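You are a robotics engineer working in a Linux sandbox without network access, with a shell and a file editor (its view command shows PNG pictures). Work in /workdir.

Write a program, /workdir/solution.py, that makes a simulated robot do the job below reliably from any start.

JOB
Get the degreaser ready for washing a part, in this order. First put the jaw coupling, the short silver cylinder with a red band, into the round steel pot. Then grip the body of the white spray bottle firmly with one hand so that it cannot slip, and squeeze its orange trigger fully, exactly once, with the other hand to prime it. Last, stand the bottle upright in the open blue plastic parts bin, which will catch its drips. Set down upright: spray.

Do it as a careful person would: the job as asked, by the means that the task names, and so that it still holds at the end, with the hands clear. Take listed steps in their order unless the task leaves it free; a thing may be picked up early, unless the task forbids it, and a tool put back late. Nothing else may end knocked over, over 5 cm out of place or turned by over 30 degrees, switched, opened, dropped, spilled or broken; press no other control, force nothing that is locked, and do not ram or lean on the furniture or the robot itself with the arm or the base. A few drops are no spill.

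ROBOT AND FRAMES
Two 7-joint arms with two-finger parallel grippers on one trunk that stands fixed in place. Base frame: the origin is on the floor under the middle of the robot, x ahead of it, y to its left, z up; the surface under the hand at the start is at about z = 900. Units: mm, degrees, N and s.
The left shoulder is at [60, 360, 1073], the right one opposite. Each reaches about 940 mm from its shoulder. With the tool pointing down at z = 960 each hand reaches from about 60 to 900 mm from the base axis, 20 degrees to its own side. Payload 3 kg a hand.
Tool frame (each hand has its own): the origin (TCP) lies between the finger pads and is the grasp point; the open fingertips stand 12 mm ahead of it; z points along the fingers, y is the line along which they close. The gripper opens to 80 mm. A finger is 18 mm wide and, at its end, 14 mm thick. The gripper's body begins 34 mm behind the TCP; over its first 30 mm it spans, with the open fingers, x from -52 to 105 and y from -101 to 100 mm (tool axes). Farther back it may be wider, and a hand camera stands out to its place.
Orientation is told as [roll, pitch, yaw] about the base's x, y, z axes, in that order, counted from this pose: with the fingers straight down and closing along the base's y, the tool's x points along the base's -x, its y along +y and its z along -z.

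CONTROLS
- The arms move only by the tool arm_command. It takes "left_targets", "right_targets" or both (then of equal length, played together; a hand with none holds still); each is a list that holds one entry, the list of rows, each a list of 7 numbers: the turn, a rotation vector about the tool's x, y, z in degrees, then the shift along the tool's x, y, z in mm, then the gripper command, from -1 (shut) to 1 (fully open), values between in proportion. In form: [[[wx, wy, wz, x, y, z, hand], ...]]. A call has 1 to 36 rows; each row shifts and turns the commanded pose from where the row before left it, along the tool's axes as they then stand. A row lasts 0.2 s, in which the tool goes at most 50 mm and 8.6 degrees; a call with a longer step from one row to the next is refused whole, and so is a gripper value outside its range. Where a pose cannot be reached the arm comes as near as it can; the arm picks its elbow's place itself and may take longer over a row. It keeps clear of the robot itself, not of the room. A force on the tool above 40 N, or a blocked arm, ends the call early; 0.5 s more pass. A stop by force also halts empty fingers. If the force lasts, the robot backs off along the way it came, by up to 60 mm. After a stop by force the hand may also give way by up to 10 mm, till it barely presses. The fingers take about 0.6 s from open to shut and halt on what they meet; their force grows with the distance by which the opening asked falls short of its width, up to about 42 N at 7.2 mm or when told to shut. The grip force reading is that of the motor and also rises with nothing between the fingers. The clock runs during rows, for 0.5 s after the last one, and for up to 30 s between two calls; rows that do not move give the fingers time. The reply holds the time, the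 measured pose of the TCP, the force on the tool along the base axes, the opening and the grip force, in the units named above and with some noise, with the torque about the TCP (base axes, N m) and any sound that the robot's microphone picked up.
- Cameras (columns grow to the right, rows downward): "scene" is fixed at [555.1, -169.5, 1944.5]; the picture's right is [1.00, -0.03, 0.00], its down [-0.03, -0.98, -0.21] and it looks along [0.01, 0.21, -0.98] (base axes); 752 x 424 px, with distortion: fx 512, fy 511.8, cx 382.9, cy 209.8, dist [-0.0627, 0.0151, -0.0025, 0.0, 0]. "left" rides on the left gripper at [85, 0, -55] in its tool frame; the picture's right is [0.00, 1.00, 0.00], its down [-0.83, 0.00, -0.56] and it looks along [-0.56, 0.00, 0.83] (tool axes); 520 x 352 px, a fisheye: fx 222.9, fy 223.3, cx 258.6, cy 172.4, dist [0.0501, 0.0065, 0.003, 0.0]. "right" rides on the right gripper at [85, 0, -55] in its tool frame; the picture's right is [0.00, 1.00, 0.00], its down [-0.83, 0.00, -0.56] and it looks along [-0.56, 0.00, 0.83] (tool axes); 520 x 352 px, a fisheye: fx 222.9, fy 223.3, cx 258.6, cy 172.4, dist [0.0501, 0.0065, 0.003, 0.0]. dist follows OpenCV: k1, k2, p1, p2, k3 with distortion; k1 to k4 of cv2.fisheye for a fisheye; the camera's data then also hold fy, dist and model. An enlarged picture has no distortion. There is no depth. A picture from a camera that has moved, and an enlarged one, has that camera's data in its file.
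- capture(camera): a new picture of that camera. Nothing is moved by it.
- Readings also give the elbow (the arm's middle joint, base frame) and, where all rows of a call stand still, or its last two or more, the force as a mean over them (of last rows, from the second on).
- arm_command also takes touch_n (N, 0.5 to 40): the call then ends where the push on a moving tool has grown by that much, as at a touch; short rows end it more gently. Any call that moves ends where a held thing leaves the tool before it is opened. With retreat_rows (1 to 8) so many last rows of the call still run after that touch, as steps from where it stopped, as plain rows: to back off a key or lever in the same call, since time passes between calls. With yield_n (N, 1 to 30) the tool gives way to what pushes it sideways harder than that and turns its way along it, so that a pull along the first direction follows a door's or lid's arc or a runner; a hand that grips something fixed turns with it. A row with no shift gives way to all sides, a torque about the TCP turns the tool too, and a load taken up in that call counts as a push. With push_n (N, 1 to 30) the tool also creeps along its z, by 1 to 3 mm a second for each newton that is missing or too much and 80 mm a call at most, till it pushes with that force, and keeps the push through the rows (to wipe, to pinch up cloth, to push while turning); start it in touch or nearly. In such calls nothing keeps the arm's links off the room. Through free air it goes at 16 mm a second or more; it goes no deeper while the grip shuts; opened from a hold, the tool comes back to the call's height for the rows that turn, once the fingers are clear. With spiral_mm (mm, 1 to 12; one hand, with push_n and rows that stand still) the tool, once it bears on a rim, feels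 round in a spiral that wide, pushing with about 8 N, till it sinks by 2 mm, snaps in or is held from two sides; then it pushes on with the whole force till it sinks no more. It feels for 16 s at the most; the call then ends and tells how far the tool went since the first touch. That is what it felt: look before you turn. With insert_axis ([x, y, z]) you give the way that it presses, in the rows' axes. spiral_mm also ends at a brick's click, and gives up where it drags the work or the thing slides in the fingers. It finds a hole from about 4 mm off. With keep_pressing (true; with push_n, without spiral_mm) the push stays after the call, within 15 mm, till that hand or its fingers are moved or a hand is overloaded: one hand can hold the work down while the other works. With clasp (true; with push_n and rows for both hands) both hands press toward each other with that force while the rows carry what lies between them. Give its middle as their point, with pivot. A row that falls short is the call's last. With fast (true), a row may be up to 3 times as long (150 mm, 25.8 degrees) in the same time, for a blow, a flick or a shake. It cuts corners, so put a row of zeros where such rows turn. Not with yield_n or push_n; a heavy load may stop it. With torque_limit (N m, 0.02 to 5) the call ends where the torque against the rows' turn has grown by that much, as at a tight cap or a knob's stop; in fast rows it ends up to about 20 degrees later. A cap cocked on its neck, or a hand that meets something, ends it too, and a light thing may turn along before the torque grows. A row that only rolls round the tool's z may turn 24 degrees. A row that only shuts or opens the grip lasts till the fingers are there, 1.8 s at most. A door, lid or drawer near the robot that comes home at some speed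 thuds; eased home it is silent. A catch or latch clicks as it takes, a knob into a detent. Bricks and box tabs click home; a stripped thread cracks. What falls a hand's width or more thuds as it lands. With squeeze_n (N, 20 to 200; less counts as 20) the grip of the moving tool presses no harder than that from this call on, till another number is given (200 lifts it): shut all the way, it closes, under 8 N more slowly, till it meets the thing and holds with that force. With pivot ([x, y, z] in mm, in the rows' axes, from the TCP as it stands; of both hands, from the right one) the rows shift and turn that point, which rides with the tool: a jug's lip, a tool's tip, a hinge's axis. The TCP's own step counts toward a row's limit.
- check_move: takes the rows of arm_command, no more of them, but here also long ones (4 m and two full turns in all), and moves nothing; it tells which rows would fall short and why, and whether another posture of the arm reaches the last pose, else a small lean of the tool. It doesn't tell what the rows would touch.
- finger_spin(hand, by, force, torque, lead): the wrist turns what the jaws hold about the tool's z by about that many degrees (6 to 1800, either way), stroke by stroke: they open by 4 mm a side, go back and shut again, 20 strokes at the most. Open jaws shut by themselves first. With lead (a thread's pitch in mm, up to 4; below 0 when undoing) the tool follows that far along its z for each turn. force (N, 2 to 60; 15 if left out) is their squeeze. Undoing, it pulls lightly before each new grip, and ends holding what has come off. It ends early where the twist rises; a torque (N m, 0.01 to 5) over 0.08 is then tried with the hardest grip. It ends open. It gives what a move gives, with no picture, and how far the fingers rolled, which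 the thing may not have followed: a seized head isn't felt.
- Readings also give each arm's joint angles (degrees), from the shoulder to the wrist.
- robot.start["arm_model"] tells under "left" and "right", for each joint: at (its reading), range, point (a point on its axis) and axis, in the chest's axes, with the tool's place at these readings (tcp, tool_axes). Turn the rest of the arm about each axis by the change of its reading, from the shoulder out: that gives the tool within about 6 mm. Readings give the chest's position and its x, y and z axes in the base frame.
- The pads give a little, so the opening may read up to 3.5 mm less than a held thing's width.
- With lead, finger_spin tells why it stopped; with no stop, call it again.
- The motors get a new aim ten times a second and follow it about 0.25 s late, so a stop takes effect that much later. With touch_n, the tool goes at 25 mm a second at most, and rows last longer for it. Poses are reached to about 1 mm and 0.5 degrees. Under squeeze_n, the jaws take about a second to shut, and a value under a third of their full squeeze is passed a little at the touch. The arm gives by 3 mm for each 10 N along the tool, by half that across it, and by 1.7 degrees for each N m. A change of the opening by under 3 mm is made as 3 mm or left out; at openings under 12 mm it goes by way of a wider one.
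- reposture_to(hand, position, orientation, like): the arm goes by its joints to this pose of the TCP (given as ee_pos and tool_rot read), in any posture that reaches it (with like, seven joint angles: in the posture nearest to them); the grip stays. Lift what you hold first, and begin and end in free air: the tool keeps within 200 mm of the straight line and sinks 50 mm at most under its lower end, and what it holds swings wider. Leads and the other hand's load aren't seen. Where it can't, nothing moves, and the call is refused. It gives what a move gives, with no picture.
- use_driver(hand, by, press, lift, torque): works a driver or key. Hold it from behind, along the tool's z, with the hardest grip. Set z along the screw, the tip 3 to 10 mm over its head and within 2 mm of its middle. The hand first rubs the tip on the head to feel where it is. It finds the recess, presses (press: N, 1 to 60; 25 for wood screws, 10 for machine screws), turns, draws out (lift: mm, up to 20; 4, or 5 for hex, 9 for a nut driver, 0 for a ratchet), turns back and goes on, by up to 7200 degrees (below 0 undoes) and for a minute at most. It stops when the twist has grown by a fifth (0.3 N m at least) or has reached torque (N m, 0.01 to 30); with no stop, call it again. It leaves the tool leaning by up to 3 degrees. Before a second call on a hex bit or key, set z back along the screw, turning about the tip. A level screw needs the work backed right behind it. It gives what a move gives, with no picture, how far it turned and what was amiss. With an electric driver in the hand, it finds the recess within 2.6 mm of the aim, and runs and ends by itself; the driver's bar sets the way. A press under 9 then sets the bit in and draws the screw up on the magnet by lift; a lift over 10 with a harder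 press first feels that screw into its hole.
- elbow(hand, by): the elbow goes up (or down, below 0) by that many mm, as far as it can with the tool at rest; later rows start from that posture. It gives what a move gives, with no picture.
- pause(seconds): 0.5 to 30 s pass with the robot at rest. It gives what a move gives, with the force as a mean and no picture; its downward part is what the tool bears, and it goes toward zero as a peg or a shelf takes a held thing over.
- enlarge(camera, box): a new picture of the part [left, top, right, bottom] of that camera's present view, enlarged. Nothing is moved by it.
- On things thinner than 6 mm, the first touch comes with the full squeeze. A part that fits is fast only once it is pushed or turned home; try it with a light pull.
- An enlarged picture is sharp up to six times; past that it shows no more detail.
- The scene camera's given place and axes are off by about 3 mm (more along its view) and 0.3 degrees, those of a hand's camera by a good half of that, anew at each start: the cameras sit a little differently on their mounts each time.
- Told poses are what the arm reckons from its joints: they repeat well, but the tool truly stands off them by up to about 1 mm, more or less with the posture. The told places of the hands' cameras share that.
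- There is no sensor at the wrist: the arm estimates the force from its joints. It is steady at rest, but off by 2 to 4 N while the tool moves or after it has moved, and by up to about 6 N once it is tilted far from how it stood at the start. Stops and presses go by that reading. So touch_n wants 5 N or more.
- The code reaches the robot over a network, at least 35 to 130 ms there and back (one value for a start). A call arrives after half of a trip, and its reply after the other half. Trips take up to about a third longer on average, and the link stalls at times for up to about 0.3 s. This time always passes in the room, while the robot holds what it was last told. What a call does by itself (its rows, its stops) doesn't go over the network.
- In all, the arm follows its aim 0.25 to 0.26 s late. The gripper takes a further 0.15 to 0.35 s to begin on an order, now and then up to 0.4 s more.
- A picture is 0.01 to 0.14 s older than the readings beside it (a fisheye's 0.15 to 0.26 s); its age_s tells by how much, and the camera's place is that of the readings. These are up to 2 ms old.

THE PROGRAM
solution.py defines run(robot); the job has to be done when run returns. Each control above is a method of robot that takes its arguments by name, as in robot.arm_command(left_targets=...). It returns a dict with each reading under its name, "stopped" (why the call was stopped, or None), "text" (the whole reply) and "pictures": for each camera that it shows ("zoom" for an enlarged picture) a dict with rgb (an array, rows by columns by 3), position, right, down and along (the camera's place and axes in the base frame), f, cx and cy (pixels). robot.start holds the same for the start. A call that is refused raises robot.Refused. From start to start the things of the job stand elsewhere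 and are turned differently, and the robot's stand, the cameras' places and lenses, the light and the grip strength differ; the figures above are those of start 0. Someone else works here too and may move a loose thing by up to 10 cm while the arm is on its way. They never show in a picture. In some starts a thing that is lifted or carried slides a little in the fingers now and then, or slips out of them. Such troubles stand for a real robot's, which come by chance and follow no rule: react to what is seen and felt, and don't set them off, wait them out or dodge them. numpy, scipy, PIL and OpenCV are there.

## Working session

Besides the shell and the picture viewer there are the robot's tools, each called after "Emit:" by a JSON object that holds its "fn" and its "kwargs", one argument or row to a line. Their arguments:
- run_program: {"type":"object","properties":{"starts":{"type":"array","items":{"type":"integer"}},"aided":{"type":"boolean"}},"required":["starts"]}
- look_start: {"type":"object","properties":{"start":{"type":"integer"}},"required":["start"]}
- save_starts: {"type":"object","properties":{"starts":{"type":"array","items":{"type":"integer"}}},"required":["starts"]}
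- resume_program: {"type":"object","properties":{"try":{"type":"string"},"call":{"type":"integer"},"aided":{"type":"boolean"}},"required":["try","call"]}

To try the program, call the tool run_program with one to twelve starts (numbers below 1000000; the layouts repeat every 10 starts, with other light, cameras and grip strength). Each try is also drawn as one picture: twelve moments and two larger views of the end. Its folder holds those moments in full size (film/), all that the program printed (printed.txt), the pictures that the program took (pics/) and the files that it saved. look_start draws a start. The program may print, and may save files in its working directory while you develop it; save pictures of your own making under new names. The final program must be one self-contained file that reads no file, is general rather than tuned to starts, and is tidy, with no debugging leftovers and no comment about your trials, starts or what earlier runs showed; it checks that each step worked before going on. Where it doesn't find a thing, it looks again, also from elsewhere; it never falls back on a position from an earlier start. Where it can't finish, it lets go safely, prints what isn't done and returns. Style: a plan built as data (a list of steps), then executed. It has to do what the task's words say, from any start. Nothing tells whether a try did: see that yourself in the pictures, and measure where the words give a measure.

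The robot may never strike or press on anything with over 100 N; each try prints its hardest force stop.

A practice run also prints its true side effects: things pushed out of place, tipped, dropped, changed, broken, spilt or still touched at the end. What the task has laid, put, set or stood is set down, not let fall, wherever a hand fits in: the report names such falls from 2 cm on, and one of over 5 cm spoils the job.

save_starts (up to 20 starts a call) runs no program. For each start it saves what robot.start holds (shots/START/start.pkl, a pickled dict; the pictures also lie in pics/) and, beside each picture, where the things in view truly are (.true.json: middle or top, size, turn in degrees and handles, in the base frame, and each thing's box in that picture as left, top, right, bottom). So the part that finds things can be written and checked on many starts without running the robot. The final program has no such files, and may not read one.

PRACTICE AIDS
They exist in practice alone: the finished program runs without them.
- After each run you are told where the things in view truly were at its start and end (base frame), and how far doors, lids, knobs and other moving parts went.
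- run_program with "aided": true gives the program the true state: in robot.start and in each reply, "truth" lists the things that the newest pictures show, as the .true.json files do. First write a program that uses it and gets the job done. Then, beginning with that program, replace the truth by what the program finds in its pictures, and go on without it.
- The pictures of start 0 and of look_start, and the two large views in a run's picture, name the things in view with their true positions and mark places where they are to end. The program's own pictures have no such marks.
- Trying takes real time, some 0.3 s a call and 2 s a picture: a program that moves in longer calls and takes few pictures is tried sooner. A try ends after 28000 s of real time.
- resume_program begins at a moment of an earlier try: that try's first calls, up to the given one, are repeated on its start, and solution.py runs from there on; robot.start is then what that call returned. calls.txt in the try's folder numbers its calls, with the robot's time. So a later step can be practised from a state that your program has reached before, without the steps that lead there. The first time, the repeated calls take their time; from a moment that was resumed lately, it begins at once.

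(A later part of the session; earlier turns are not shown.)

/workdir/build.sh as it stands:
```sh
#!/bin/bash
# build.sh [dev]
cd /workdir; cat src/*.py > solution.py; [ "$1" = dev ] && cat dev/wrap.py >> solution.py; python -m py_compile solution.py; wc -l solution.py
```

Emit:
{"fn": "resume_program", "kwargs": {
  "try": "039_start126",
  "call": 201,
  "aided": true
}}

```text
start 126: the program ran to its end; ended at 358 s after 12 calls; force stops 0; side effects: none; picture: runs/045_start126/film.png
truly, at the start (base frame, mm): jaw coupling middle [773.0, -247.0, 928.0], turned -154.0 degrees; oil pot middle [523.0, -22.0, 940.0], turned 19.0 degrees; degreaser spray middle [721.0, 122.0, 1035.0], turned -177.0 degrees; degreaser spray trigger middle [758.0, 124.0, 1125.0], turned to -0.0 degrees (shut 0.0, open 20.0); blue parts bin top [502.0, 312.0, 904.0], turned -168.0 degrees; blue parts bin middle [502.0, 312.0, 945.0], turned -168.0 degrees; sponge middle [370.0, -220.0, 916.0]; housing blank middle [350.0, -20.0, 915.0], turned -79.0 degrees; belt pulley middle [600.0, -261.0, 915.0], turned -93.0 degrees; housing blank middle [350.0, 100.0, 915.0], turned -86.0 degrees; housing blank middle [350.0, 220.0, 915.0], turned -93.0 degrees
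truly, at the end (base frame, mm): jaw coupling middle [524.0, -25.0, 934.0], turned -150.0 degrees; oil pot middle [523.0, -22.0, 940.0], turned 19.0 degrees; degreaser spray middle [499.0, 317.0, 1039.0], turned -109.0 degrees; degreaser spray trigger middle [511.0, 352.0, 1129.0], turned to -0.0 degrees (shut 0.0, open 20.0); blue parts bin middle [502.0, 312.0, 945.0], turned -168.0 degrees; housing blank middle [350.0, 220.0, 915.0], turned -93.0 degrees; housing blank middle [350.0, 100.0, 915.0], turned -86.0 degrees; housing blank middle [350.0, -20.0, 915.0], turned -79.0 degrees; bow shackle middle [350.0, -506.0, 910.0], turned -93.0 degrees; bow shackle middle [470.0, -506.0, 910.0], turned -86.0 degrees; sponge middle [370.0, -220.0, 916.0]
truly, parts that move: degreaser spray trigger turns from 0 (shut) to 20 (open) degrees: -0 at the start, -0 to -0 on the way, -0 at the end
None [498.0, 327.3, 1102.7, -75.3, 180.0] [-2.8, -1.1, 1.0] 30.7 | bottle [504.0, 316.0, 1040.0] -109.0 2 trigger [520.0, 351.0, 1130.0] -0.0
None [499.1, 323.5, 1088.9, -75.5, 180.0] [-3.4, -1.6, 1.4] 31.0 | bottle [501.0, 317.0, 1039.0] -109.0 1 trigger [514.0, 351.0, 1129.0] -0.0
None [499.4, 323.1, 1089.0, -74.8, 180.0] [-1.8, -1.6, 1.5] 64.0 | bottle [499.0, 317.0, 1039.0] -109.0 0 trigger [511.0, 352.0, 1129.0] -0.0
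None [527.2, 216.2, 1090.0, -74.9, 180.0] [-3.6, 0.1, 1.1] 64.0 | bottle [499.0, 317.0, 1039.0] -109.0 0 trigger [511.0, 352.0, 1129.0] -0.0
```

Emit:
{"fn": "resume_program", "kwargs": {
  "try": "030_start124",
  "call": 175,
  "aided": true
}}

```text
start 124: the program ran to its end; ended at 325 s after 12 calls; force stops 1, the hardest at 40 N; side effects: none; picture: runs/046_start124/film.png
truly, at the start (base frame, mm): jaw coupling middle [713.0, -268.0, 928.0], turned -34.0 degrees; oil pot middle [631.0, -39.0, 940.0], turned -26.0 degrees; degreaser spray middle [792.0, -142.0, 1035.0], turned -75.0 degrees; degreaser spray trigger middle [783.0, -106.0, 1125.0], turned to -0.0 degrees (shut 0.0, open 20.0); blue parts bin top [849.0, 167.0, 904.0], turned 77.0 degrees; belt pulley middle [600.0, -399.0, 915.0], turned -93.0 degrees; housing blank middle [350.0, 100.0, 915.0], turned -86.0 degrees; sponge middle [370.0, -220.0, 916.0]; housing blank middle [350.0, 220.0, 915.0], turned -93.0 degrees; bow shackle middle [470.0, -506.0, 910.0], turned -86.0 degrees; blue parts bin middle [849.0, 167.0, 945.0], turned 77.0 degrees; housing blank middle [350.0, -20.0, 915.0], turned -79.0 degrees; hand file middle [750.0, -500.0, 911.0], turned -93.0 degrees; bow shackle middle [350.0, -506.0, 910.0], turned -93.0 degrees
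truly, at the end (base frame, mm): jaw coupling middle [629.0, -40.0, 934.0], turned 30.0 degrees; oil pot middle [631.0, -39.0, 940.0], turned -26.0 degrees; degreaser spray middle [845.0, 170.0, 1039.0], turned 10.0 degrees; degreaser spray trigger middle [809.0, 164.0, 1129.0], turned to -0.0 degrees (shut 0.0, open 20.0); blue parts bin middle [849.0, 167.0, 945.0], turned 77.0 degrees; shop rag middle [970.0, 6.0, 901.0], its own corners [[839.0, 66.0, 901.0], [839.0, 63.0, 903.0], [1099.0, 62.0, 903.0], [1100.0, 64.0, 901.0]], 52% lying open; bow shackle middle [350.0, -506.0, 910.0], turned -93.0 degrees; bow shackle middle [470.0, -506.0, 910.0], turned -86.0 degrees; sponge middle [370.0, -220.0, 916.0]
truly, parts that move: degreaser spray trigger turns from 0 (shut) to 20 (open) degrees: -0 at the start, -0 to 20 on the way, -0 at the end
None [849.8, 152.7, 1094.7, 97.9, 179.7] [3.1, -0.6, -0.7] 30.6 | bottle [844.0, 169.0, 1039.0] 10.0 0 trigger [807.0, 163.0, 1129.0] -0.0
None [848.9, 157.7, 1083.9, 98.2, 180.0] [1.3, -2.7, 3.3] 31.0 | bottle [844.0, 171.0, 1039.0] 10.0 1 trigger [808.0, 166.0, 1129.0] -0.0
None [848.9, 157.4, 1084.0, 98.1, 179.9] [1.3, -1.3, -0.4] 64.1 | bottle [845.0, 170.0, 1039.0] 10.0 0 trigger [809.0, 164.0, 1129.0] -0.0
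None [833.1, 267.7, 1081.5, 98.2, 180.0] [0.2, -2.6, -1.2] 64.1 | bottle [845.0, 170.0, 1039.0] 10.0 0 trigger [809.0, 164.0, 1129.0] -0.0
```

```bash
cd /workdir && ./build.sh && cmp solution.py solution_final_v3.py && echo restored
```

```text
1529 solution.py
restored
```

```bash
cd /workdir; ls; cmp solution.py solution_final_v3.py && echo same; wc -l solution.py
```

```text
__pycache__
build.sh
dev
lst.py
pics
runs
shots
solution.py
solution_final_v1.py
solution_final_v2.py
solution_final_v3.py
src
src_v1
src_v2
src_v3
src_v4
start0
same
1529 solution.py
```

Emit:
{"fn": "run_program", "kwargs": {
  "starts": [140,141,142,143,144,145,146,147,148,149,156,154]
}}

```text
start 140: the program ran to its end; ended at 325 s after 188 calls; force stops 0; side effects: none; picture: runs/047_start140/film.png
truly, at the start (base frame, mm): jaw coupling middle [775.0, -229.0, 928.0], turned 113.0 degrees; oil pot middle [574.0, 49.0, 940.0], turned -29.0 degrees; degreaser spray middle [752.0, 116.0, 1035.0], turned 1.0 degrees; degreaser spray trigger middle [715.0, 115.0, 1125.0], turned to -0.0 degrees (shut 0.0, open 20.0); blue parts bin top [635.0, 256.0, 904.0], turned -98.0 degrees; belt pulley middle [591.0, -320.0, 915.0], turned -93.0 degrees; sponge middle [420.0, -220.0, 916.0]; blue parts bin middle [635.0, 256.0, 945.0], turned -98.0 degrees; housing blank middle [400.0, -20.0, 915.0], turned -79.0 degrees; bow shackle middle [520.0, -506.0, 910.0], turned -86.0 degrees; housing blank middle [400.0, 220.0, 915.0], turned -93.0 degrees; hand file middle [800.0, -500.0, 911.0], turned -93.0 degrees; bow shackle middle [400.0, -506.0, 910.0], turned -93.0 degrees
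truly, at the end (base frame, mm): jaw coupling middle [574.0, 48.0, 934.0], turned 135.0 degrees; oil pot middle [574.0, 48.0, 940.0], turned -29.0 degrees; degreaser spray middle [632.0, 253.0, 1039.0], turned -9.0 degrees; degreaser spray trigger middle [595.0, 259.0, 1129.0], turned to -0.0 degrees (shut 0.0, open 20.0); bow shackle middle [400.0, -506.0, 910.0], turned -93.0 degrees; housing blank middle [400.0, 220.0, 915.0], turned -93.0 degrees; bow shackle middle [520.0, -506.0, 910.0], turned -86.0 degrees; sponge middle [420.0, -220.0, 916.0]
truly, parts that move: degreaser spray trigger turns from 0 (shut) to 20 (open) degrees: -0 at the start, -0 to 20 on the way, -0 at the end; main bench screw drawer slides from 0 (shut) to 400 (open) mm: 0 at the start, 0 to 0 on the way, 0 at the end
Done: put the jaw coupling into the pot
Done: hold the bottle and squeeze its trigger once
Done: stand the bottle in the bin

start 141: the program ran to its end; ended at 386 s after 219 calls; force stops 0; side effects: none; picture: runs/047_start141/film.png
truly, at the start (base frame, mm): jaw coupling middle [690.0, -462.0, 928.0], turned 85.0 degrees; oil pot middle [616.0, -112.0, 940.0], turned -19.0 degrees; degreaser spray middle [796.0, -220.0, 1035.0], turned 179.0 degrees; degreaser spray trigger middle [833.0, -221.0, 1125.0], turned to -0.0 degrees (shut 0.0, open 20.0); blue parts bin top [626.0, 244.0, 904.0], turned 126.0 degrees; blue parts bin middle [626.0, 244.0, 945.0], turned 126.0 degrees; sponge middle [370.0, -270.0, 916.0]; belt pulley middle [600.0, -456.0, 915.0], turned -93.0 degrees; housing blank middle [350.0, 170.0, 915.0], turned -93.0 degrees; bow shackle middle [470.0, -556.0, 910.0], turned -86.0 degrees
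truly, at the end (base frame, mm): jaw coupling middle [603.0, -86.0, 934.0], turned 125.0 degrees; oil pot middle [606.0, -92.0, 940.0], turned -13.0 degrees; degreaser spray middle [629.0, 250.0, 1039.0], turned -138.0 degrees; degreaser spray trigger middle [656.0, 274.0, 1129.0], turned to -0.0 degrees (shut 0.0, open 20.0); bow shackle middle [350.0, -556.0, 910.0], turned -93.0 degrees; sponge middle [370.0, -270.0, 916.0]; bow shackle middle [470.0, -556.0, 910.0], turned -86.0 degrees
truly, parts that move: degreaser spray trigger turns from 0 (shut) to 20 (open) degrees: -0 at the start, -0 to 20 on the way, -0 at the end
Setback: the right hand was stopped in row 7 (right hand): the held thing left the tool; the commanded pose is now the measured one
Setback: the right hand was stopped in row 2 (right hand): the held thing left the tool; the commanded pose is now the measured one
Done: put the jaw coupling into the pot
Done: hold the bottle and squeeze its trigger once
Done: stand the bottle in the bin

start 142: the program ran to its end; ended at 470 s after 267 calls; force stops 0; side effects: none; picture: runs/047_start142/film.png
truly, at the start (base frame, mm): jaw coupling middle [705.0, -166.0, 928.0], turned -61.0 degrees; oil pot middle [559.0, 322.0, 940.0], turned 90.0 degrees; degreaser spray middle [818.0, -140.0, 1035.0], turned -99.0 degrees; degreaser spray trigger middle [824.0, -103.0, 1125.0], turned to -0.0 degrees (shut 0.0, open 20.0); blue parts bin top [702.0, 117.0, 904.0], turned -20.0 degrees; belt pulley middle [600.0, -321.0, 915.0], turned -93.0 degrees; blue parts bin middle [702.0, 117.0, 945.0], turned -20.0 degrees; hand file middle [750.0, -450.0, 911.0], turned -93.0 degrees; housing blank middle [350.0, 270.0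, 915.0], turned -93.0 degrees; bow shackle middle [470.0, -456.0, 910.0], turned -86.0 degrees; sponge middle [370.0, -170.0, 916.0]; housing blank middle [350.0, 150.0, 915.0], turned -86.0 degrees
truly, at the end (base frame, mm): jaw coupling middle [558.0, 322.0, 934.0], turned 75.0 degrees; oil pot middle [559.0, 321.0, 940.0], turned 90.0 degrees; degreaser spray middle [698.0, 123.0, 1039.0], turned -84.0 degrees; degreaser spray trigger middle [694.0, 159.0, 1129.0], turned to -0.0 degrees (shut 0.0, open 20.0); blue parts bin top [702.0, 117.0, 904.0], turned -20.0 degrees; bow shackle middle [350.0, -456.0, 910.0], turned -93.0 degrees; housing blank middle [350.0, 270.0, 915.0], turned -93.0 degrees; bow shackle middle [470.0, -456.0, 910.0], turned -86.0 degrees
truly, parts that move: degreaser spray trigger turns from 0 (shut) to 20 (open) degrees: -0 at the start, -0 to 20 on the way, -0 at the end
Setback: the coupling is no longer where it was
Setback: the right hand was stopped in row 8 (right hand): the held thing left the tool; the commanded pose is now the measured one
Setback: the right hand was stopped in row 10 (right hand): the held thing left the tool; the commanded pose is now the measured one
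Setback: the left hand was stopped in row 8 (left hand): the held thing left the tool; the commanded pose is now the measured one
Done: put the jaw coupling into the pot
Done: hold the bottle and squeeze its trigger once
Done: stand the bottle in the bin

start 143: the program ran to its end; ended at 423 s after 227 calls; force stops 0; side effects: none; picture: runs/047_start143/film.png
truly, at the start (base frame, mm): jaw coupling middle [756.0, -225.0, 928.0], turned -11.0 degrees; oil pot middle [569.0, 132.0, 940.0], turned -155.0 degrees; degreaser spray middle [799.0, 96.0, 1035.0], turned -8.0 degrees; degreaser spray trigger middle [762.0, 101.0, 1125.0], turned to -0.0 degrees (shut 0.0, open 20.0); blue parts bin top [908.0, 296.0, 904.0], turned 2.0 degrees; belt pulley middle [650.0, -234.0, 915.0], turned -93.0 degrees; housing blank middle [400.0, 220.0, 915.0], turned -93.0 degrees; sponge middle [420.0, -220.0, 916.0]; housing blank middle [400.0, 100.0, 915.0], turned -86.0 degrees; housing blank middle [400.0, -20.0, 915.0], turned -79.0 degrees
truly, at the end (base frame, mm): jaw coupling middle [570.0, 137.0, 934.0], turned 59.0 degrees; oil pot middle [568.0, 132.0, 940.0], turned -156.0 degrees; degreaser spray middle [909.0, 291.0, 1039.0], turned 108.0 degrees; degreaser spray trigger middle [921.0, 256.0, 1129.0], turned to -0.0 degrees (shut 0.0, open 20.0); bow shackle middle [400.0, -506.0, 910.0], turned -93.0 degrees; housing blank middle [400.0, 220.0, 915.0], turned -93.0 degrees; bow shackle middle [520.0, -506.0, 910.0], turned -86.0 degrees; sponge middle [420.0, -220.0, 916.0]
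truly, parts that move: degreaser spray trigger turns from 0 (shut) to 20 (open) degrees: -0 at the start, -0 to 20 on the way, -0 at the end; main bench screw drawer slides from 0 (shut) to 400 (open) mm: 0 at the start, 0 to 0 on the way, 0 at the end
Done: put the jaw coupling into the pot
Done: hold the bottle and squeeze its trigger once
Done: stand the bottle in the bin

start 144: the program ran to its end; ended at 349 s after 190 calls; force stops 0; side effects: none; picture: runs/047_start144/film.png
truly, at the start (base frame, mm): jaw coupling middle [713.0, -268.0, 928.0], turned -34.0 degrees; oil pot middle [631.0, -39.0, 940.0], turned -26.0 degrees; degreaser spray middle [792.0, -142.0, 1035.0], turned -75.0 degrees; degreaser spray trigger middle [783.0, -106.0, 1125.0], turned to -0.0 degrees (shut 0.0, open 20.0); blue parts bin top [849.0, 167.0, 904.0], turned 77.0 degrees; sponge middle [370.0, -220.0, 916.0]; belt pulley middle [600.0, -399.0, 915.0], turned -93.0 degrees; bow shackle middle [470.0, -506.0, 910.0], turned -86.0 degrees; housing blank middle [350.0, 100.0, 915.0], turned -86.0 degrees; housing blank middle [350.0, 220.0, 915.0], turned -93.0 degrees; bow shackle middle [350.0, -506.0, 910.0], turned -93.0 degrees; housing blank middle [350.0, -20.0, 915.0], turned -79.0 degrees; hand file middle [750.0, -500.0, 911.0], turned -93.0 degrees
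truly, at the end (base frame, mm): jaw coupling middle [630.0, -40.0, 934.0], turned 29.0 degrees; oil pot middle [631.0, -39.0, 940.0], turned -26.0 degrees; degreaser spray middle [844.0, 168.0, 1039.0], turned 8.0 degrees; degreaser spray trigger middle [807.0, 163.0, 1129.0], turned to -0.0 degrees (shut 0.0, open 20.0); bow shackle middle [350.0, -506.0, 910.0], turned -93.0 degrees; bow shackle middle [470.0, -506.0, 910.0], turned -86.0 degrees; housing blank middle [350.0, 220.0, 915.0], turned -93.0 degrees; sponge middle [370.0, -220.0, 916.0]
truly, parts that move: degreaser spray trigger turns from 0 (shut) to 20 (open) degrees: -0 at the start, -0 to 20 on the way, -0 at the end
Done: put the jaw coupling into the pot
Done: hold the bottle and squeeze its trigger once
Done: stand the bottle in the bin

start 145: the program ran to its end; ended at 335 s after 191 calls; force stops 0; side effects: none; picture: runs/047_start145/film.png
truly, at the start (base frame, mm): jaw coupling middle [633.0, -123.0, 928.0], turned -78.0 degrees; oil pot middle [642.0, 31.0, 940.0], turned 53.0 degrees; degreaser spray middle [758.0, -119.0, 1035.0], turned -178.0 degrees; degreaser spray trigger middle [795.0, -118.0, 1125.0], turned to -0.0 degrees (shut 0.0, open 20.0); blue parts bin top [812.0, 240.0, 904.0], turned -160.0 degrees; sponge middle [420.0, -220.0, 916.0]; housing blank middle [400.0, 100.0, 915.0], turned -86.0 degrees; housing blank middle [400.0, 220.0, 915.0], turned -93.0 degrees; belt pulley middle [650.0, -406.0, 915.0], turned -93.0 degrees; housing blank middle [400.0, -20.0, 915.0], turned -79.0 degrees; bow shackle middle [520.0, -506.0, 910.0], turned -86.0 degrees
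truly, at the end (base frame, mm): jaw coupling middle [639.0, 25.0, 934.0], turned -45.0 degrees; oil pot middle [643.0, 31.0, 940.0], turned 53.0 degrees; degreaser spray middle [819.0, 236.0, 1039.0], turned 139.0 degrees; degreaser spray trigger middle [847.0, 212.0, 1129.0], turned to -0.0 degrees (shut 0.0, open 20.0); bow shackle middle [400.0, -506.0, 910.0], turned -93.0 degrees; housing blank middle [400.0, 220.0, 915.0], turned -93.0 degrees; bow shackle middle [520.0, -506.0, 910.0], turned -86.0 degrees; sponge middle [420.0, -220.0, 916.0]
truly, parts that move: degreaser spray trigger turns from 0 (shut) to 20 (open) degrees: -0 at the start, -0 to 20 on the way, -0 at the end; main bench screw drawer slides from 0 (shut) to 400 (open) mm: 0 at the start, 0 to 0 on the way, 0 at the end
Done: put the jaw coupling into the pot
Done: hold the bottle and squeeze its trigger once
Done: stand the bottle in the bin

start 146: the program ran to its end; ended at 376 s after 213 calls; force stops 0; side effects: none; picture: runs/047_start146/film.png
truly, at the start (base frame, mm): jaw coupling middle [773.0, -247.0, 928.0], turned -154.0 degrees; oil pot middle [523.0, -22.0, 940.0], turned 19.0 degrees; degreaser spray middle [722.0, 122.0, 1035.0], turned -177.0 degrees; degreaser spray trigger middle [758.0, 124.0, 1125.0], turned to -0.0 degrees (shut 0.0, open 20.0); blue parts bin top [502.0, 312.0, 904.0], turned -168.0 degrees; blue parts bin middle [502.0, 312.0, 945.0], turned -168.0 degrees; housing blank middle [350.0, 220.0, 915.0], turned -93.0 degrees; sponge middle [370.0, -220.0, 916.0]; belt pulley middle [600.0, -261.0, 915.0], turned -93.0 degrees; housing blank middle [350.0, -20.0, 915.0], turned -79.0 degrees; housing blank middle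 [350.0, 100.0, 915.0], turned -86.0 degrees
truly, at the end (base frame, mm): jaw coupling middle [523.0, -24.0, 934.0], turned 180.0 degrees; oil pot middle [523.0, -22.0, 940.0], turned 19.0 degrees; degreaser spray middle [501.0, 322.0, 1039.0], turned -113.0 degrees; degreaser spray trigger middle [515.0, 356.0, 1129.0], turned to -0.0 degrees (shut 0.0, open 20.0); bow shackle middle [350.0, -506.0, 910.0], turned -93.0 degrees; bow shackle middle [470.0, -506.0, 910.0], turned -86.0 degrees; housing blank middle [350.0, 220.0, 915.0], turned -93.0 degrees; sponge middle [370.0, -220.0, 916.0]; blue parts bin middle [502.0, 312.0, 945.0], turned -168.0 degrees
truly, parts that move: degreaser spray trigger turns from 0 (shut) to 20 (open) degrees: -0 at the start, -0 to 20 on the way, -0 at the end
Setback: the coupling is no longer where it was
Done: put the jaw coupling into the pot
Done: hold the bottle and squeeze its trigger once
Done: stand the bottle in the bin

start 147: the program ran to its end; ended at 354 s after 196 calls; force stops 0; side effects: none; picture: runs/047_start147/film.png
truly, at the start (base frame, mm): jaw coupling middle [749.0, -318.0, 928.0], turned -164.0 degrees; oil pot middle [695.0, -194.0, 940.0], turned -6.0 degrees; degreaser spray middle [574.0, -213.0, 1035.0], turned 121.0 degrees; degreaser spray trigger middle [593.0, -245.0, 1125.0], turned to -0.0 degrees (shut 0.0, open 20.0); blue parts bin top [718.0, 249.0, 904.0], turned 144.0 degrees; housing blank middle [400.0, 100.0, 915.0], turned -86.0 degrees; housing blank middle [400.0, -20.0, 915.0], turned -79.0 degrees; housing blank middle [400.0, 220.0, 915.0], turned -93.0 degrees; sponge middle [420.0, -220.0, 916.0]; blue parts bin middle [718.0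, 249.0, 945.0], turned 144.0 degrees; bow shackle middle [400.0, -506.0, 910.0], turned -93.0 degrees; bow shackle middle [520.0, -506.0, 910.0], turned -86.0 degrees; belt pulley middle [650.0, -472.0, 915.0], turned -93.0 degrees
truly, at the end (base frame, mm): jaw coupling middle [694.0, -199.0, 934.0], turned 167.0 degrees; oil pot middle [696.0, -197.0, 940.0], turned -7.0 degrees; degreaser spray middle [720.0, 244.0, 1039.0], turned 73.0 degrees; degreaser spray trigger middle [709.0, 209.0, 1129.0], turned to -0.0 degrees (shut 0.0, open 20.0); bow shackle middle [400.0, -506.0, 910.0], turned -93.0 degrees; housing blank middle [400.0, 220.0, 915.0], turned -93.0 degrees; bow shackle middle [520.0, -506.0, 910.0], turned -86.0 degrees; sponge middle [420.0, -220.0, 916.0]
truly, parts that move: degreaser spray trigger turns from 0 (shut) to 20 (open) degrees: -0 at the start, -0 to 20 on the way, -0 at the end; main bench screw drawer slides from 0 (shut) to 400 (open) mm: 0 at the start, 0 to 0 on the way, 0 at the end; main bench gauge drawer slides from 0 (shut) to 400 (open) mm: 0 at the start, 0 to 0 on the way, 0 at the end
Done: put the jaw coupling into the pot
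Done: hold the bottle and squeeze its trigger once
Done: stand the bottle in the bin

start 148: the program ran to its end; ended at 343 s after 199 calls; force stops 0; side effects: none; picture: runs/047_start148/film.png
truly, at the start (base frame, mm): jaw coupling middle [649.0, 133.0, 928.0], turned -96.0 degrees; oil pot middle [611.0, 271.0, 940.0], turned -123.0 degrees; degreaser spray middle [756.0, 94.0, 1035.0], turned -146.0 degrees; degreaser spray trigger middle [787.0, 115.0, 1125.0], turned to -0.0 degrees (shut 0.0, open 20.0); blue parts bin top [874.0, 326.0, 904.0], turned -112.0 degrees; housing blank middle [450.0, 270.0, 915.0], turned -93.0 degrees; housing blank middle [450.0, 30.0, 915.0], turned -79.0 degrees; sponge middle [470.0, -170.0, 916.0]; belt pulley middle [700.0, -166.0, 915.0], turned -93.0 degrees; housing blank middle [450.0, 150.0, 915.0], turned -86.0 degrees
truly, at the end (base frame, mm): jaw coupling middle [606.0, 270.0, 934.0], turned -135.0 degrees; oil pot middle [609.0, 270.0, 940.0], turned -121.0 degrees; degreaser spray middle [880.0, 321.0, 1039.0], turned 169.0 degrees; degreaser spray trigger middle [916.0, 314.0, 1129.0], turned to -0.0 degrees (shut 0.0, open 20.0); bow shackle middle [450.0, -456.0, 910.0], turned -93.0 degrees; housing blank middle [450.0, 270.0, 915.0], turned -93.0 degrees
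truly, parts that move: degreaser spray trigger turns from 0 (shut) to 20 (open) degrees: -0 at the start, -0 to 20 on the way, -0 at the end; main bench screw drawer slides from 0 (shut) to 400 (open) mm: 0 at the start, 0 to 0 on the way, 0 at the end
Done: put the jaw coupling into the pot
Done: hold the bottle and squeeze its trigger once
Done: stand the bottle in the bin

start 149: the program ran to its end; ended at 365 s after 193 calls; force stops 0; side effects: none; picture: runs/047_start149/film.png
truly, at the start (base frame, mm): jaw coupling middle [770.0, -253.0, 928.0], turned -48.0 degrees; oil pot middle [469.0, 163.0, 940.0], turned 77.0 degrees; degreaser spray middle [706.0, -118.0, 1035.0], turned -170.0 degrees; degreaser spray trigger middle [743.0, -111.0, 1125.0], turned to -0.0 degrees (shut 0.0, open 20.0); blue parts bin top [675.0, 209.0, 904.0], turned -15.0 degrees; belt pulley middle [600.0, -253.0, 915.0], turned -93.0 degrees; sponge middle [370.0, -270.0, 916.0]; housing blank middle [350.0, 170.0, 915.0], turned -93.0 degrees; blue parts bin middle [675.0, 209.0, 945.0], turned -15.0 degrees; housing blank middle [350.0, 50.0, 915.0], turned -86.0 degrees; housing blank middle [350.0, -70.0, 915.0], turned -79.0 degrees
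truly, at the end (base frame, mm): jaw coupling middle [470.0, 163.0, 934.0], turned 30.0 degrees; oil pot middle [469.0, 163.0, 940.0], turned 77.0 degrees; degreaser spray middle [677.0, 212.0, 1039.0], turned -135.0 degrees; degreaser spray trigger middle [703.0, 238.0, 1129.0], turned to -0.0 degrees (shut 0.0, open 20.0); blue parts bin top [675.0, 209.0, 904.0], turned -15.0 degrees; bow shackle middle [350.0, -556.0, 910.0], turned -93.0 degrees; sponge middle [370.0, -270.0, 916.0]; bow shackle middle [470.0, -556.0, 910.0], turned -86.0 degrees
truly, parts that move: degreaser spray trigger turns from 0 (shut) to 20 (open) degrees: -0 at the start, -0 to 20 on the way, -0 at the end
Done: put the jaw coupling into the pot
Done: hold the bottle and squeeze its trigger once
Done: stand the bottle in the bin

start 156: the program ran to its end; ended at 336 s after 187 calls; force stops 0; side effects: none; picture: runs/047_start156/film.png
truly, at the start (base frame, mm): jaw coupling middle [773.0, -247.0, 928.0], turned -154.0 degrees; oil pot middle [523.0, -22.0, 940.0], turned 19.0 degrees; degreaser spray middle [721.0, 122.0, 1035.0], turned -177.0 degrees; degreaser spray trigger middle [758.0, 124.0, 1125.0], turned to -0.0 degrees (shut 0.0, open 20.0); blue parts bin top [502.0, 312.0, 904.0], turned -168.0 degrees; blue parts bin middle [502.0, 312.0, 945.0], turned -168.0 degrees; sponge middle [370.0, -220.0, 916.0]; housing blank middle [350.0, -20.0, 915.0], turned -79.0 degrees; belt pulley middle [600.0, -261.0, 915.0], turned -93.0 degrees; housing blank middle [350.0, 220.0, 915.0], turned -93.0 degrees; housing blank middle [350.0, 100.0, 915.0], turned -86.0 degrees
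truly, at the end (base frame, mm): jaw coupling middle [525.0, -23.0, 934.0], turned -135.0 degrees; oil pot middle [524.0, -23.0, 940.0], turned 19.0 degrees; degreaser spray middle [507.0, 310.0, 1039.0], turned -108.0 degrees; degreaser spray trigger middle [518.0, 345.0, 1129.0], turned to -0.0 degrees (shut 0.0, open 20.0); blue parts bin top [502.0, 312.0, 904.0], turned -168.0 degrees; bow shackle middle [350.0, -506.0, 910.0], turned -93.0 degrees; bow shackle middle [470.0, -506.0, 910.0], turned -86.0 degrees; housing blank middle [350.0, 220.0, 915.0], turned -93.0 degrees; sponge middle [370.0, -220.0, 916.0]; blue parts bin middle [502.0, 312.0, 945.0], turned -168.0 degrees
truly, parts that move: degreaser spray trigger turns from 0 (shut) to 20 (open) degrees: -0 at the start, -0 to 20 on the way, -0 at the end
Done: put the jaw coupling into the pot
Done: hold the bottle and squeeze its trigger once
Done: stand the bottle in the bin

start 154: the program ran to its end; ended at 386 s after 214 calls; force stops 0; side effects: none; picture: runs/047_start154/film.png
truly, at the start (base frame, mm): jaw coupling middle [713.0, -268.0, 928.0], turned -34.0 degrees; oil pot middle [631.0, -39.0, 940.0], turned -26.0 degrees; degreaser spray middle [792.0, -142.0, 1035.0], turned -75.0 degrees; degreaser spray trigger middle [783.0, -106.0, 1125.0], turned to -0.0 degrees (shut 0.0, open 20.0); blue parts bin top [849.0, 167.0, 904.0], turned 77.0 degrees; blue parts bin middle [849.0, 167.0, 945.0], turned 77.0 degrees; sponge middle [370.0, -220.0, 916.0]; belt pulley middle [600.0, -399.0, 915.0], turned -93.0 degrees; housing blank middle [350.0, 220.0, 915.0], turned -93.0 degrees; bow shackle middle [470.0, -506.0, 910.0], turned -86.0 degrees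; bow shackle middle [350.0, -506.0, 910.0], turned -93.0 degrees; housing blank middle [350.0, 100.0, 915.0], turned -86.0 degrees
truly, at the end (base frame, mm): jaw coupling middle [630.0, -37.0, 934.0], turned 30.0 degrees; oil pot middle [630.0, -38.0, 940.0], turned -26.0 degrees; degreaser spray middle [849.0, 164.0, 1039.0], turned 8.0 degrees; degreaser spray trigger middle [813.0, 159.0, 1129.0], turned to -0.0 degrees (shut 0.0, open 20.0); bow shackle middle [350.0, -506.0, 910.0], turned -93.0 degrees; bow shackle middle [470.0, -506.0, 910.0], turned -86.0 degrees; housing blank middle [350.0, 220.0, 915.0], turned -93.0 degrees; sponge middle [370.0, -220.0, 916.0]
truly, parts that move: degreaser spray trigger turns from 0 (shut) to 20 (open) degrees: -0 at the start, -0 to 20 on the way, -0 at the end
Setback: the coupling is no longer where it was
Done: put the jaw coupling into the pot
Done: hold the bottle and squeeze its trigger once
Done: stand the bottle in the bin
```

```bash
cd /workdir; cut -c1-230 runs/047_start141/calls.txt | sed -n 1,110p; ls runs/047_start141 runs/047_start141/film
```

```text
1 1.4 s arm_command
2 5.1 s arm_command
3 6.0 s reposture_to
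4 6.7 s arm_command
5 9.1 s arm_command
6 9.9 s reposture_to
7 10.9 s pause
8 11.0 s capture
9 11.1 s capture
10 11.1 s capture
11 18.3 s enlarge
12 18.8 s enlarge
13 19.3 s enlarge
14 24.3 s arm_command
15 26.9 s arm_command
16 27.9 s pause
17 27.9 s capture
18 30.2 s arm_command
19 31.2 s pause
20 31.3 s capture
21 35.5 s arm_command
22 36.5 s pause
23 36.6 s capture
24 39.0 s arm_command
25 41.7 s arm_command
26 42.7 s pause
27 44.3 s arm_command
28 47.4 s arm_command
29 48.5 s pause
30 48.5 s capture
31 48.6 s capture
32 48.7 s capture
33 56.8 s arm_command
34 58.3 s arm_command
35 59.7 s arm_command
36 60.5 s reposture_to
37 61.5 s pause
38 61.6 s capture
39 61.6 s capture
40 61.7 s capture
41 68.2 s enlarge
42 68.6 s enlarge
43 69.0 s enlarge
44 72.2 s arm_command
45 75.6 s arm_command
46 77.9 s arm_command
47 79.0 s pause
48 79.0 s capture
49 81.2 s arm_command
50 82.3 s pause
51 82.5 s capture
52 86.7 s arm_command
53 87.7 s pause
54 87.8 s capture
55 90.2 s arm_command
56 93.9 s arm_command
57 99.3 s arm_command
58 100.3 s pause
59 100.4 s capture
60 101.5 s arm_command
61 102.6 s pause
62 104.3 s arm_command
63 107.5 s arm_command
64 108.5 s pause
65 108.6 s capture
66 108.6 s capture
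67 108.7 s capture
68 116.3 s arm_command
69 117.9 s arm_command
70 119.2 s arm_command
71 120.3 s pause
72 120.3 s capture
73 120.4 s capture
74 120.5 s capture
75 127.0 s enlarge
76 127.4 s enlarge
77 127.8 s enlarge
78 149.5 s arm_command
79 157.4 s arm_command
80 158.3 s arm_command
81 160.9 s arm_command
82 161.9 s pause
83 162.0 s capture
84 163.6 s arm_command
85 164.7 s pause
86 164.7 s capture
87 166.3 s arm_command
88 167.4 s pause
89 167.4 s capture
90 168.8 s arm_command
91 169.9 s pause
92 169.9 s capture
93 172.3 s arm_command
94 173.4 s pause
95 173.4 s capture
96 176.1 s arm_command
97 177.7 s arm_command
98 179.4 s arm_command
99 181.2 s arm_command
100 182.1 s arm_command
101 185.7 s arm_command
102 186.9 s arm_command
103 188.5 s arm_command
104 190.2 s arm_command
105 191.8 s arm_command
106 194.9 s arm_command
107 196.0 s pause
108 196.0 s capture
109 200.3 s arm_command
110 203.3 s arm_command
runs/047_start141:
calls.txt
film
film.png
pics
printed.txt
solution.py

runs/047_start141/film:
00_0s.png
01_18s.png
02_42s.png
03_62s.png
04_87s.png
05_109s.png
06_127s.png
07_178s.png
08_221s.png
09_275s.png
10_331s.png
11_386s.png
```

View /workdir/runs/047_start141/film.png

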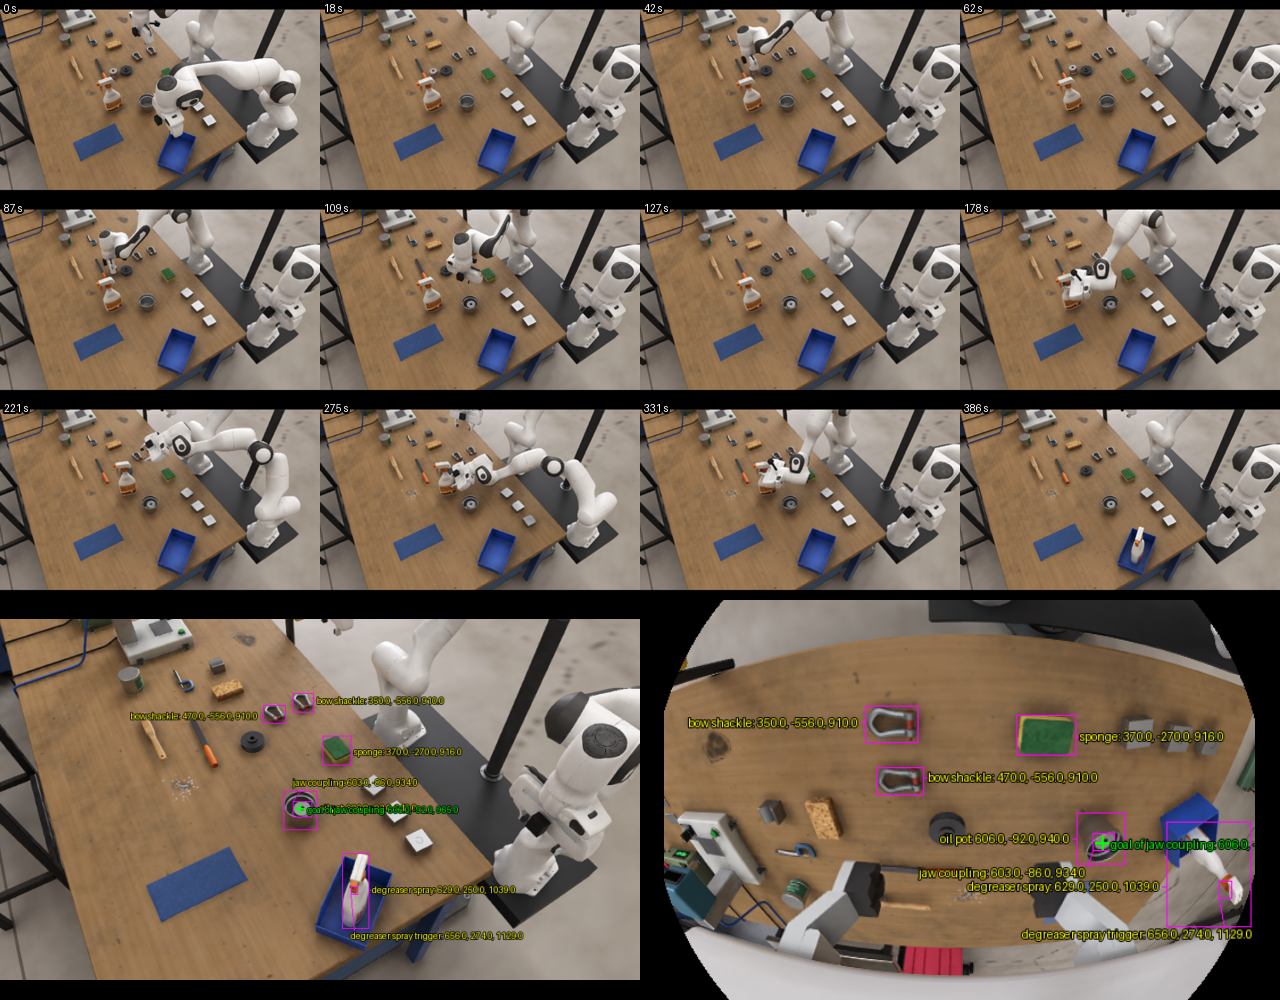

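```bash
cd /workdir; cmp solution.py solution_final_v3.py && echo same; cat runs/047_start141/printed.txt; ls runs/047_start141/pics | grep png | sed -n 1,45p | tr '\n' ' '; grep -n "^def \|^class \|^    def " src/50_job.py
```

```text
same
Setback: the right hand was stopped in row 7 (right hand): the held thing left the tool; the commanded pose is now the measured one
Setback: the right hand was stopped in row 2 (right hand): the held thing left the tool; the commanded pose is now the measured one
Done: put the jaw coupling into the pot
Done: hold the bottle and squeeze its trigger once
Done: stand the bottle in the bin
000_left.png 000_right.png 000_scene.png 010_scene.png 011_left.png 012_right.png 013_zoom.png 015_zoom.png 016_zoom.png 021_right.png 025_right.png 029_right.png 038_scene.png 039_left.png 040_right.png 047_scene.png 048_left.png 049_right.png 050_zoom.png 052_zoom.png 053_zoom.png 059_right.png 063_right.png 067_right.png 074_right.png 081_scene.png 082_left.png 083_right.png 089_scene.png 090_left.png 091_right.png 092_zoom.png 094_zoom.png 095_zoom.png 103_right.png 106_right.png 110_right.png 113_right.png 116_right.png 131_right.png 138_scene.png 139_left.png 140_right.png 141_zoom.png 142_zoom.png 20:def within(value, limits):
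24:class Job:
27:    def __init__(self, robot):
41:    def view(self, camera):
44:    def all_views(self):
48:    def sharpen(self, name, matches, views):
62:    def survey(self):
89:    def look_for_changes(self, *names):
99:    def sight(self, hand, name):
111:    def track(self, hand, name):
120:    def obstacles(self, hand):
123:    def park(self, hand):
131:    def reach_for(self, grasp, name, planned):
163:    def withdraw(self):
183:    def seat_coupling(self, hand):
196:    def way_for(self, carry):
206:    def lower(self, hand, goal):
217:    def lower_into_pot(self, carry):
234:    def deliver(self, carry):
259:    def carry(self, carry):
290:    def prime(self, way):
```

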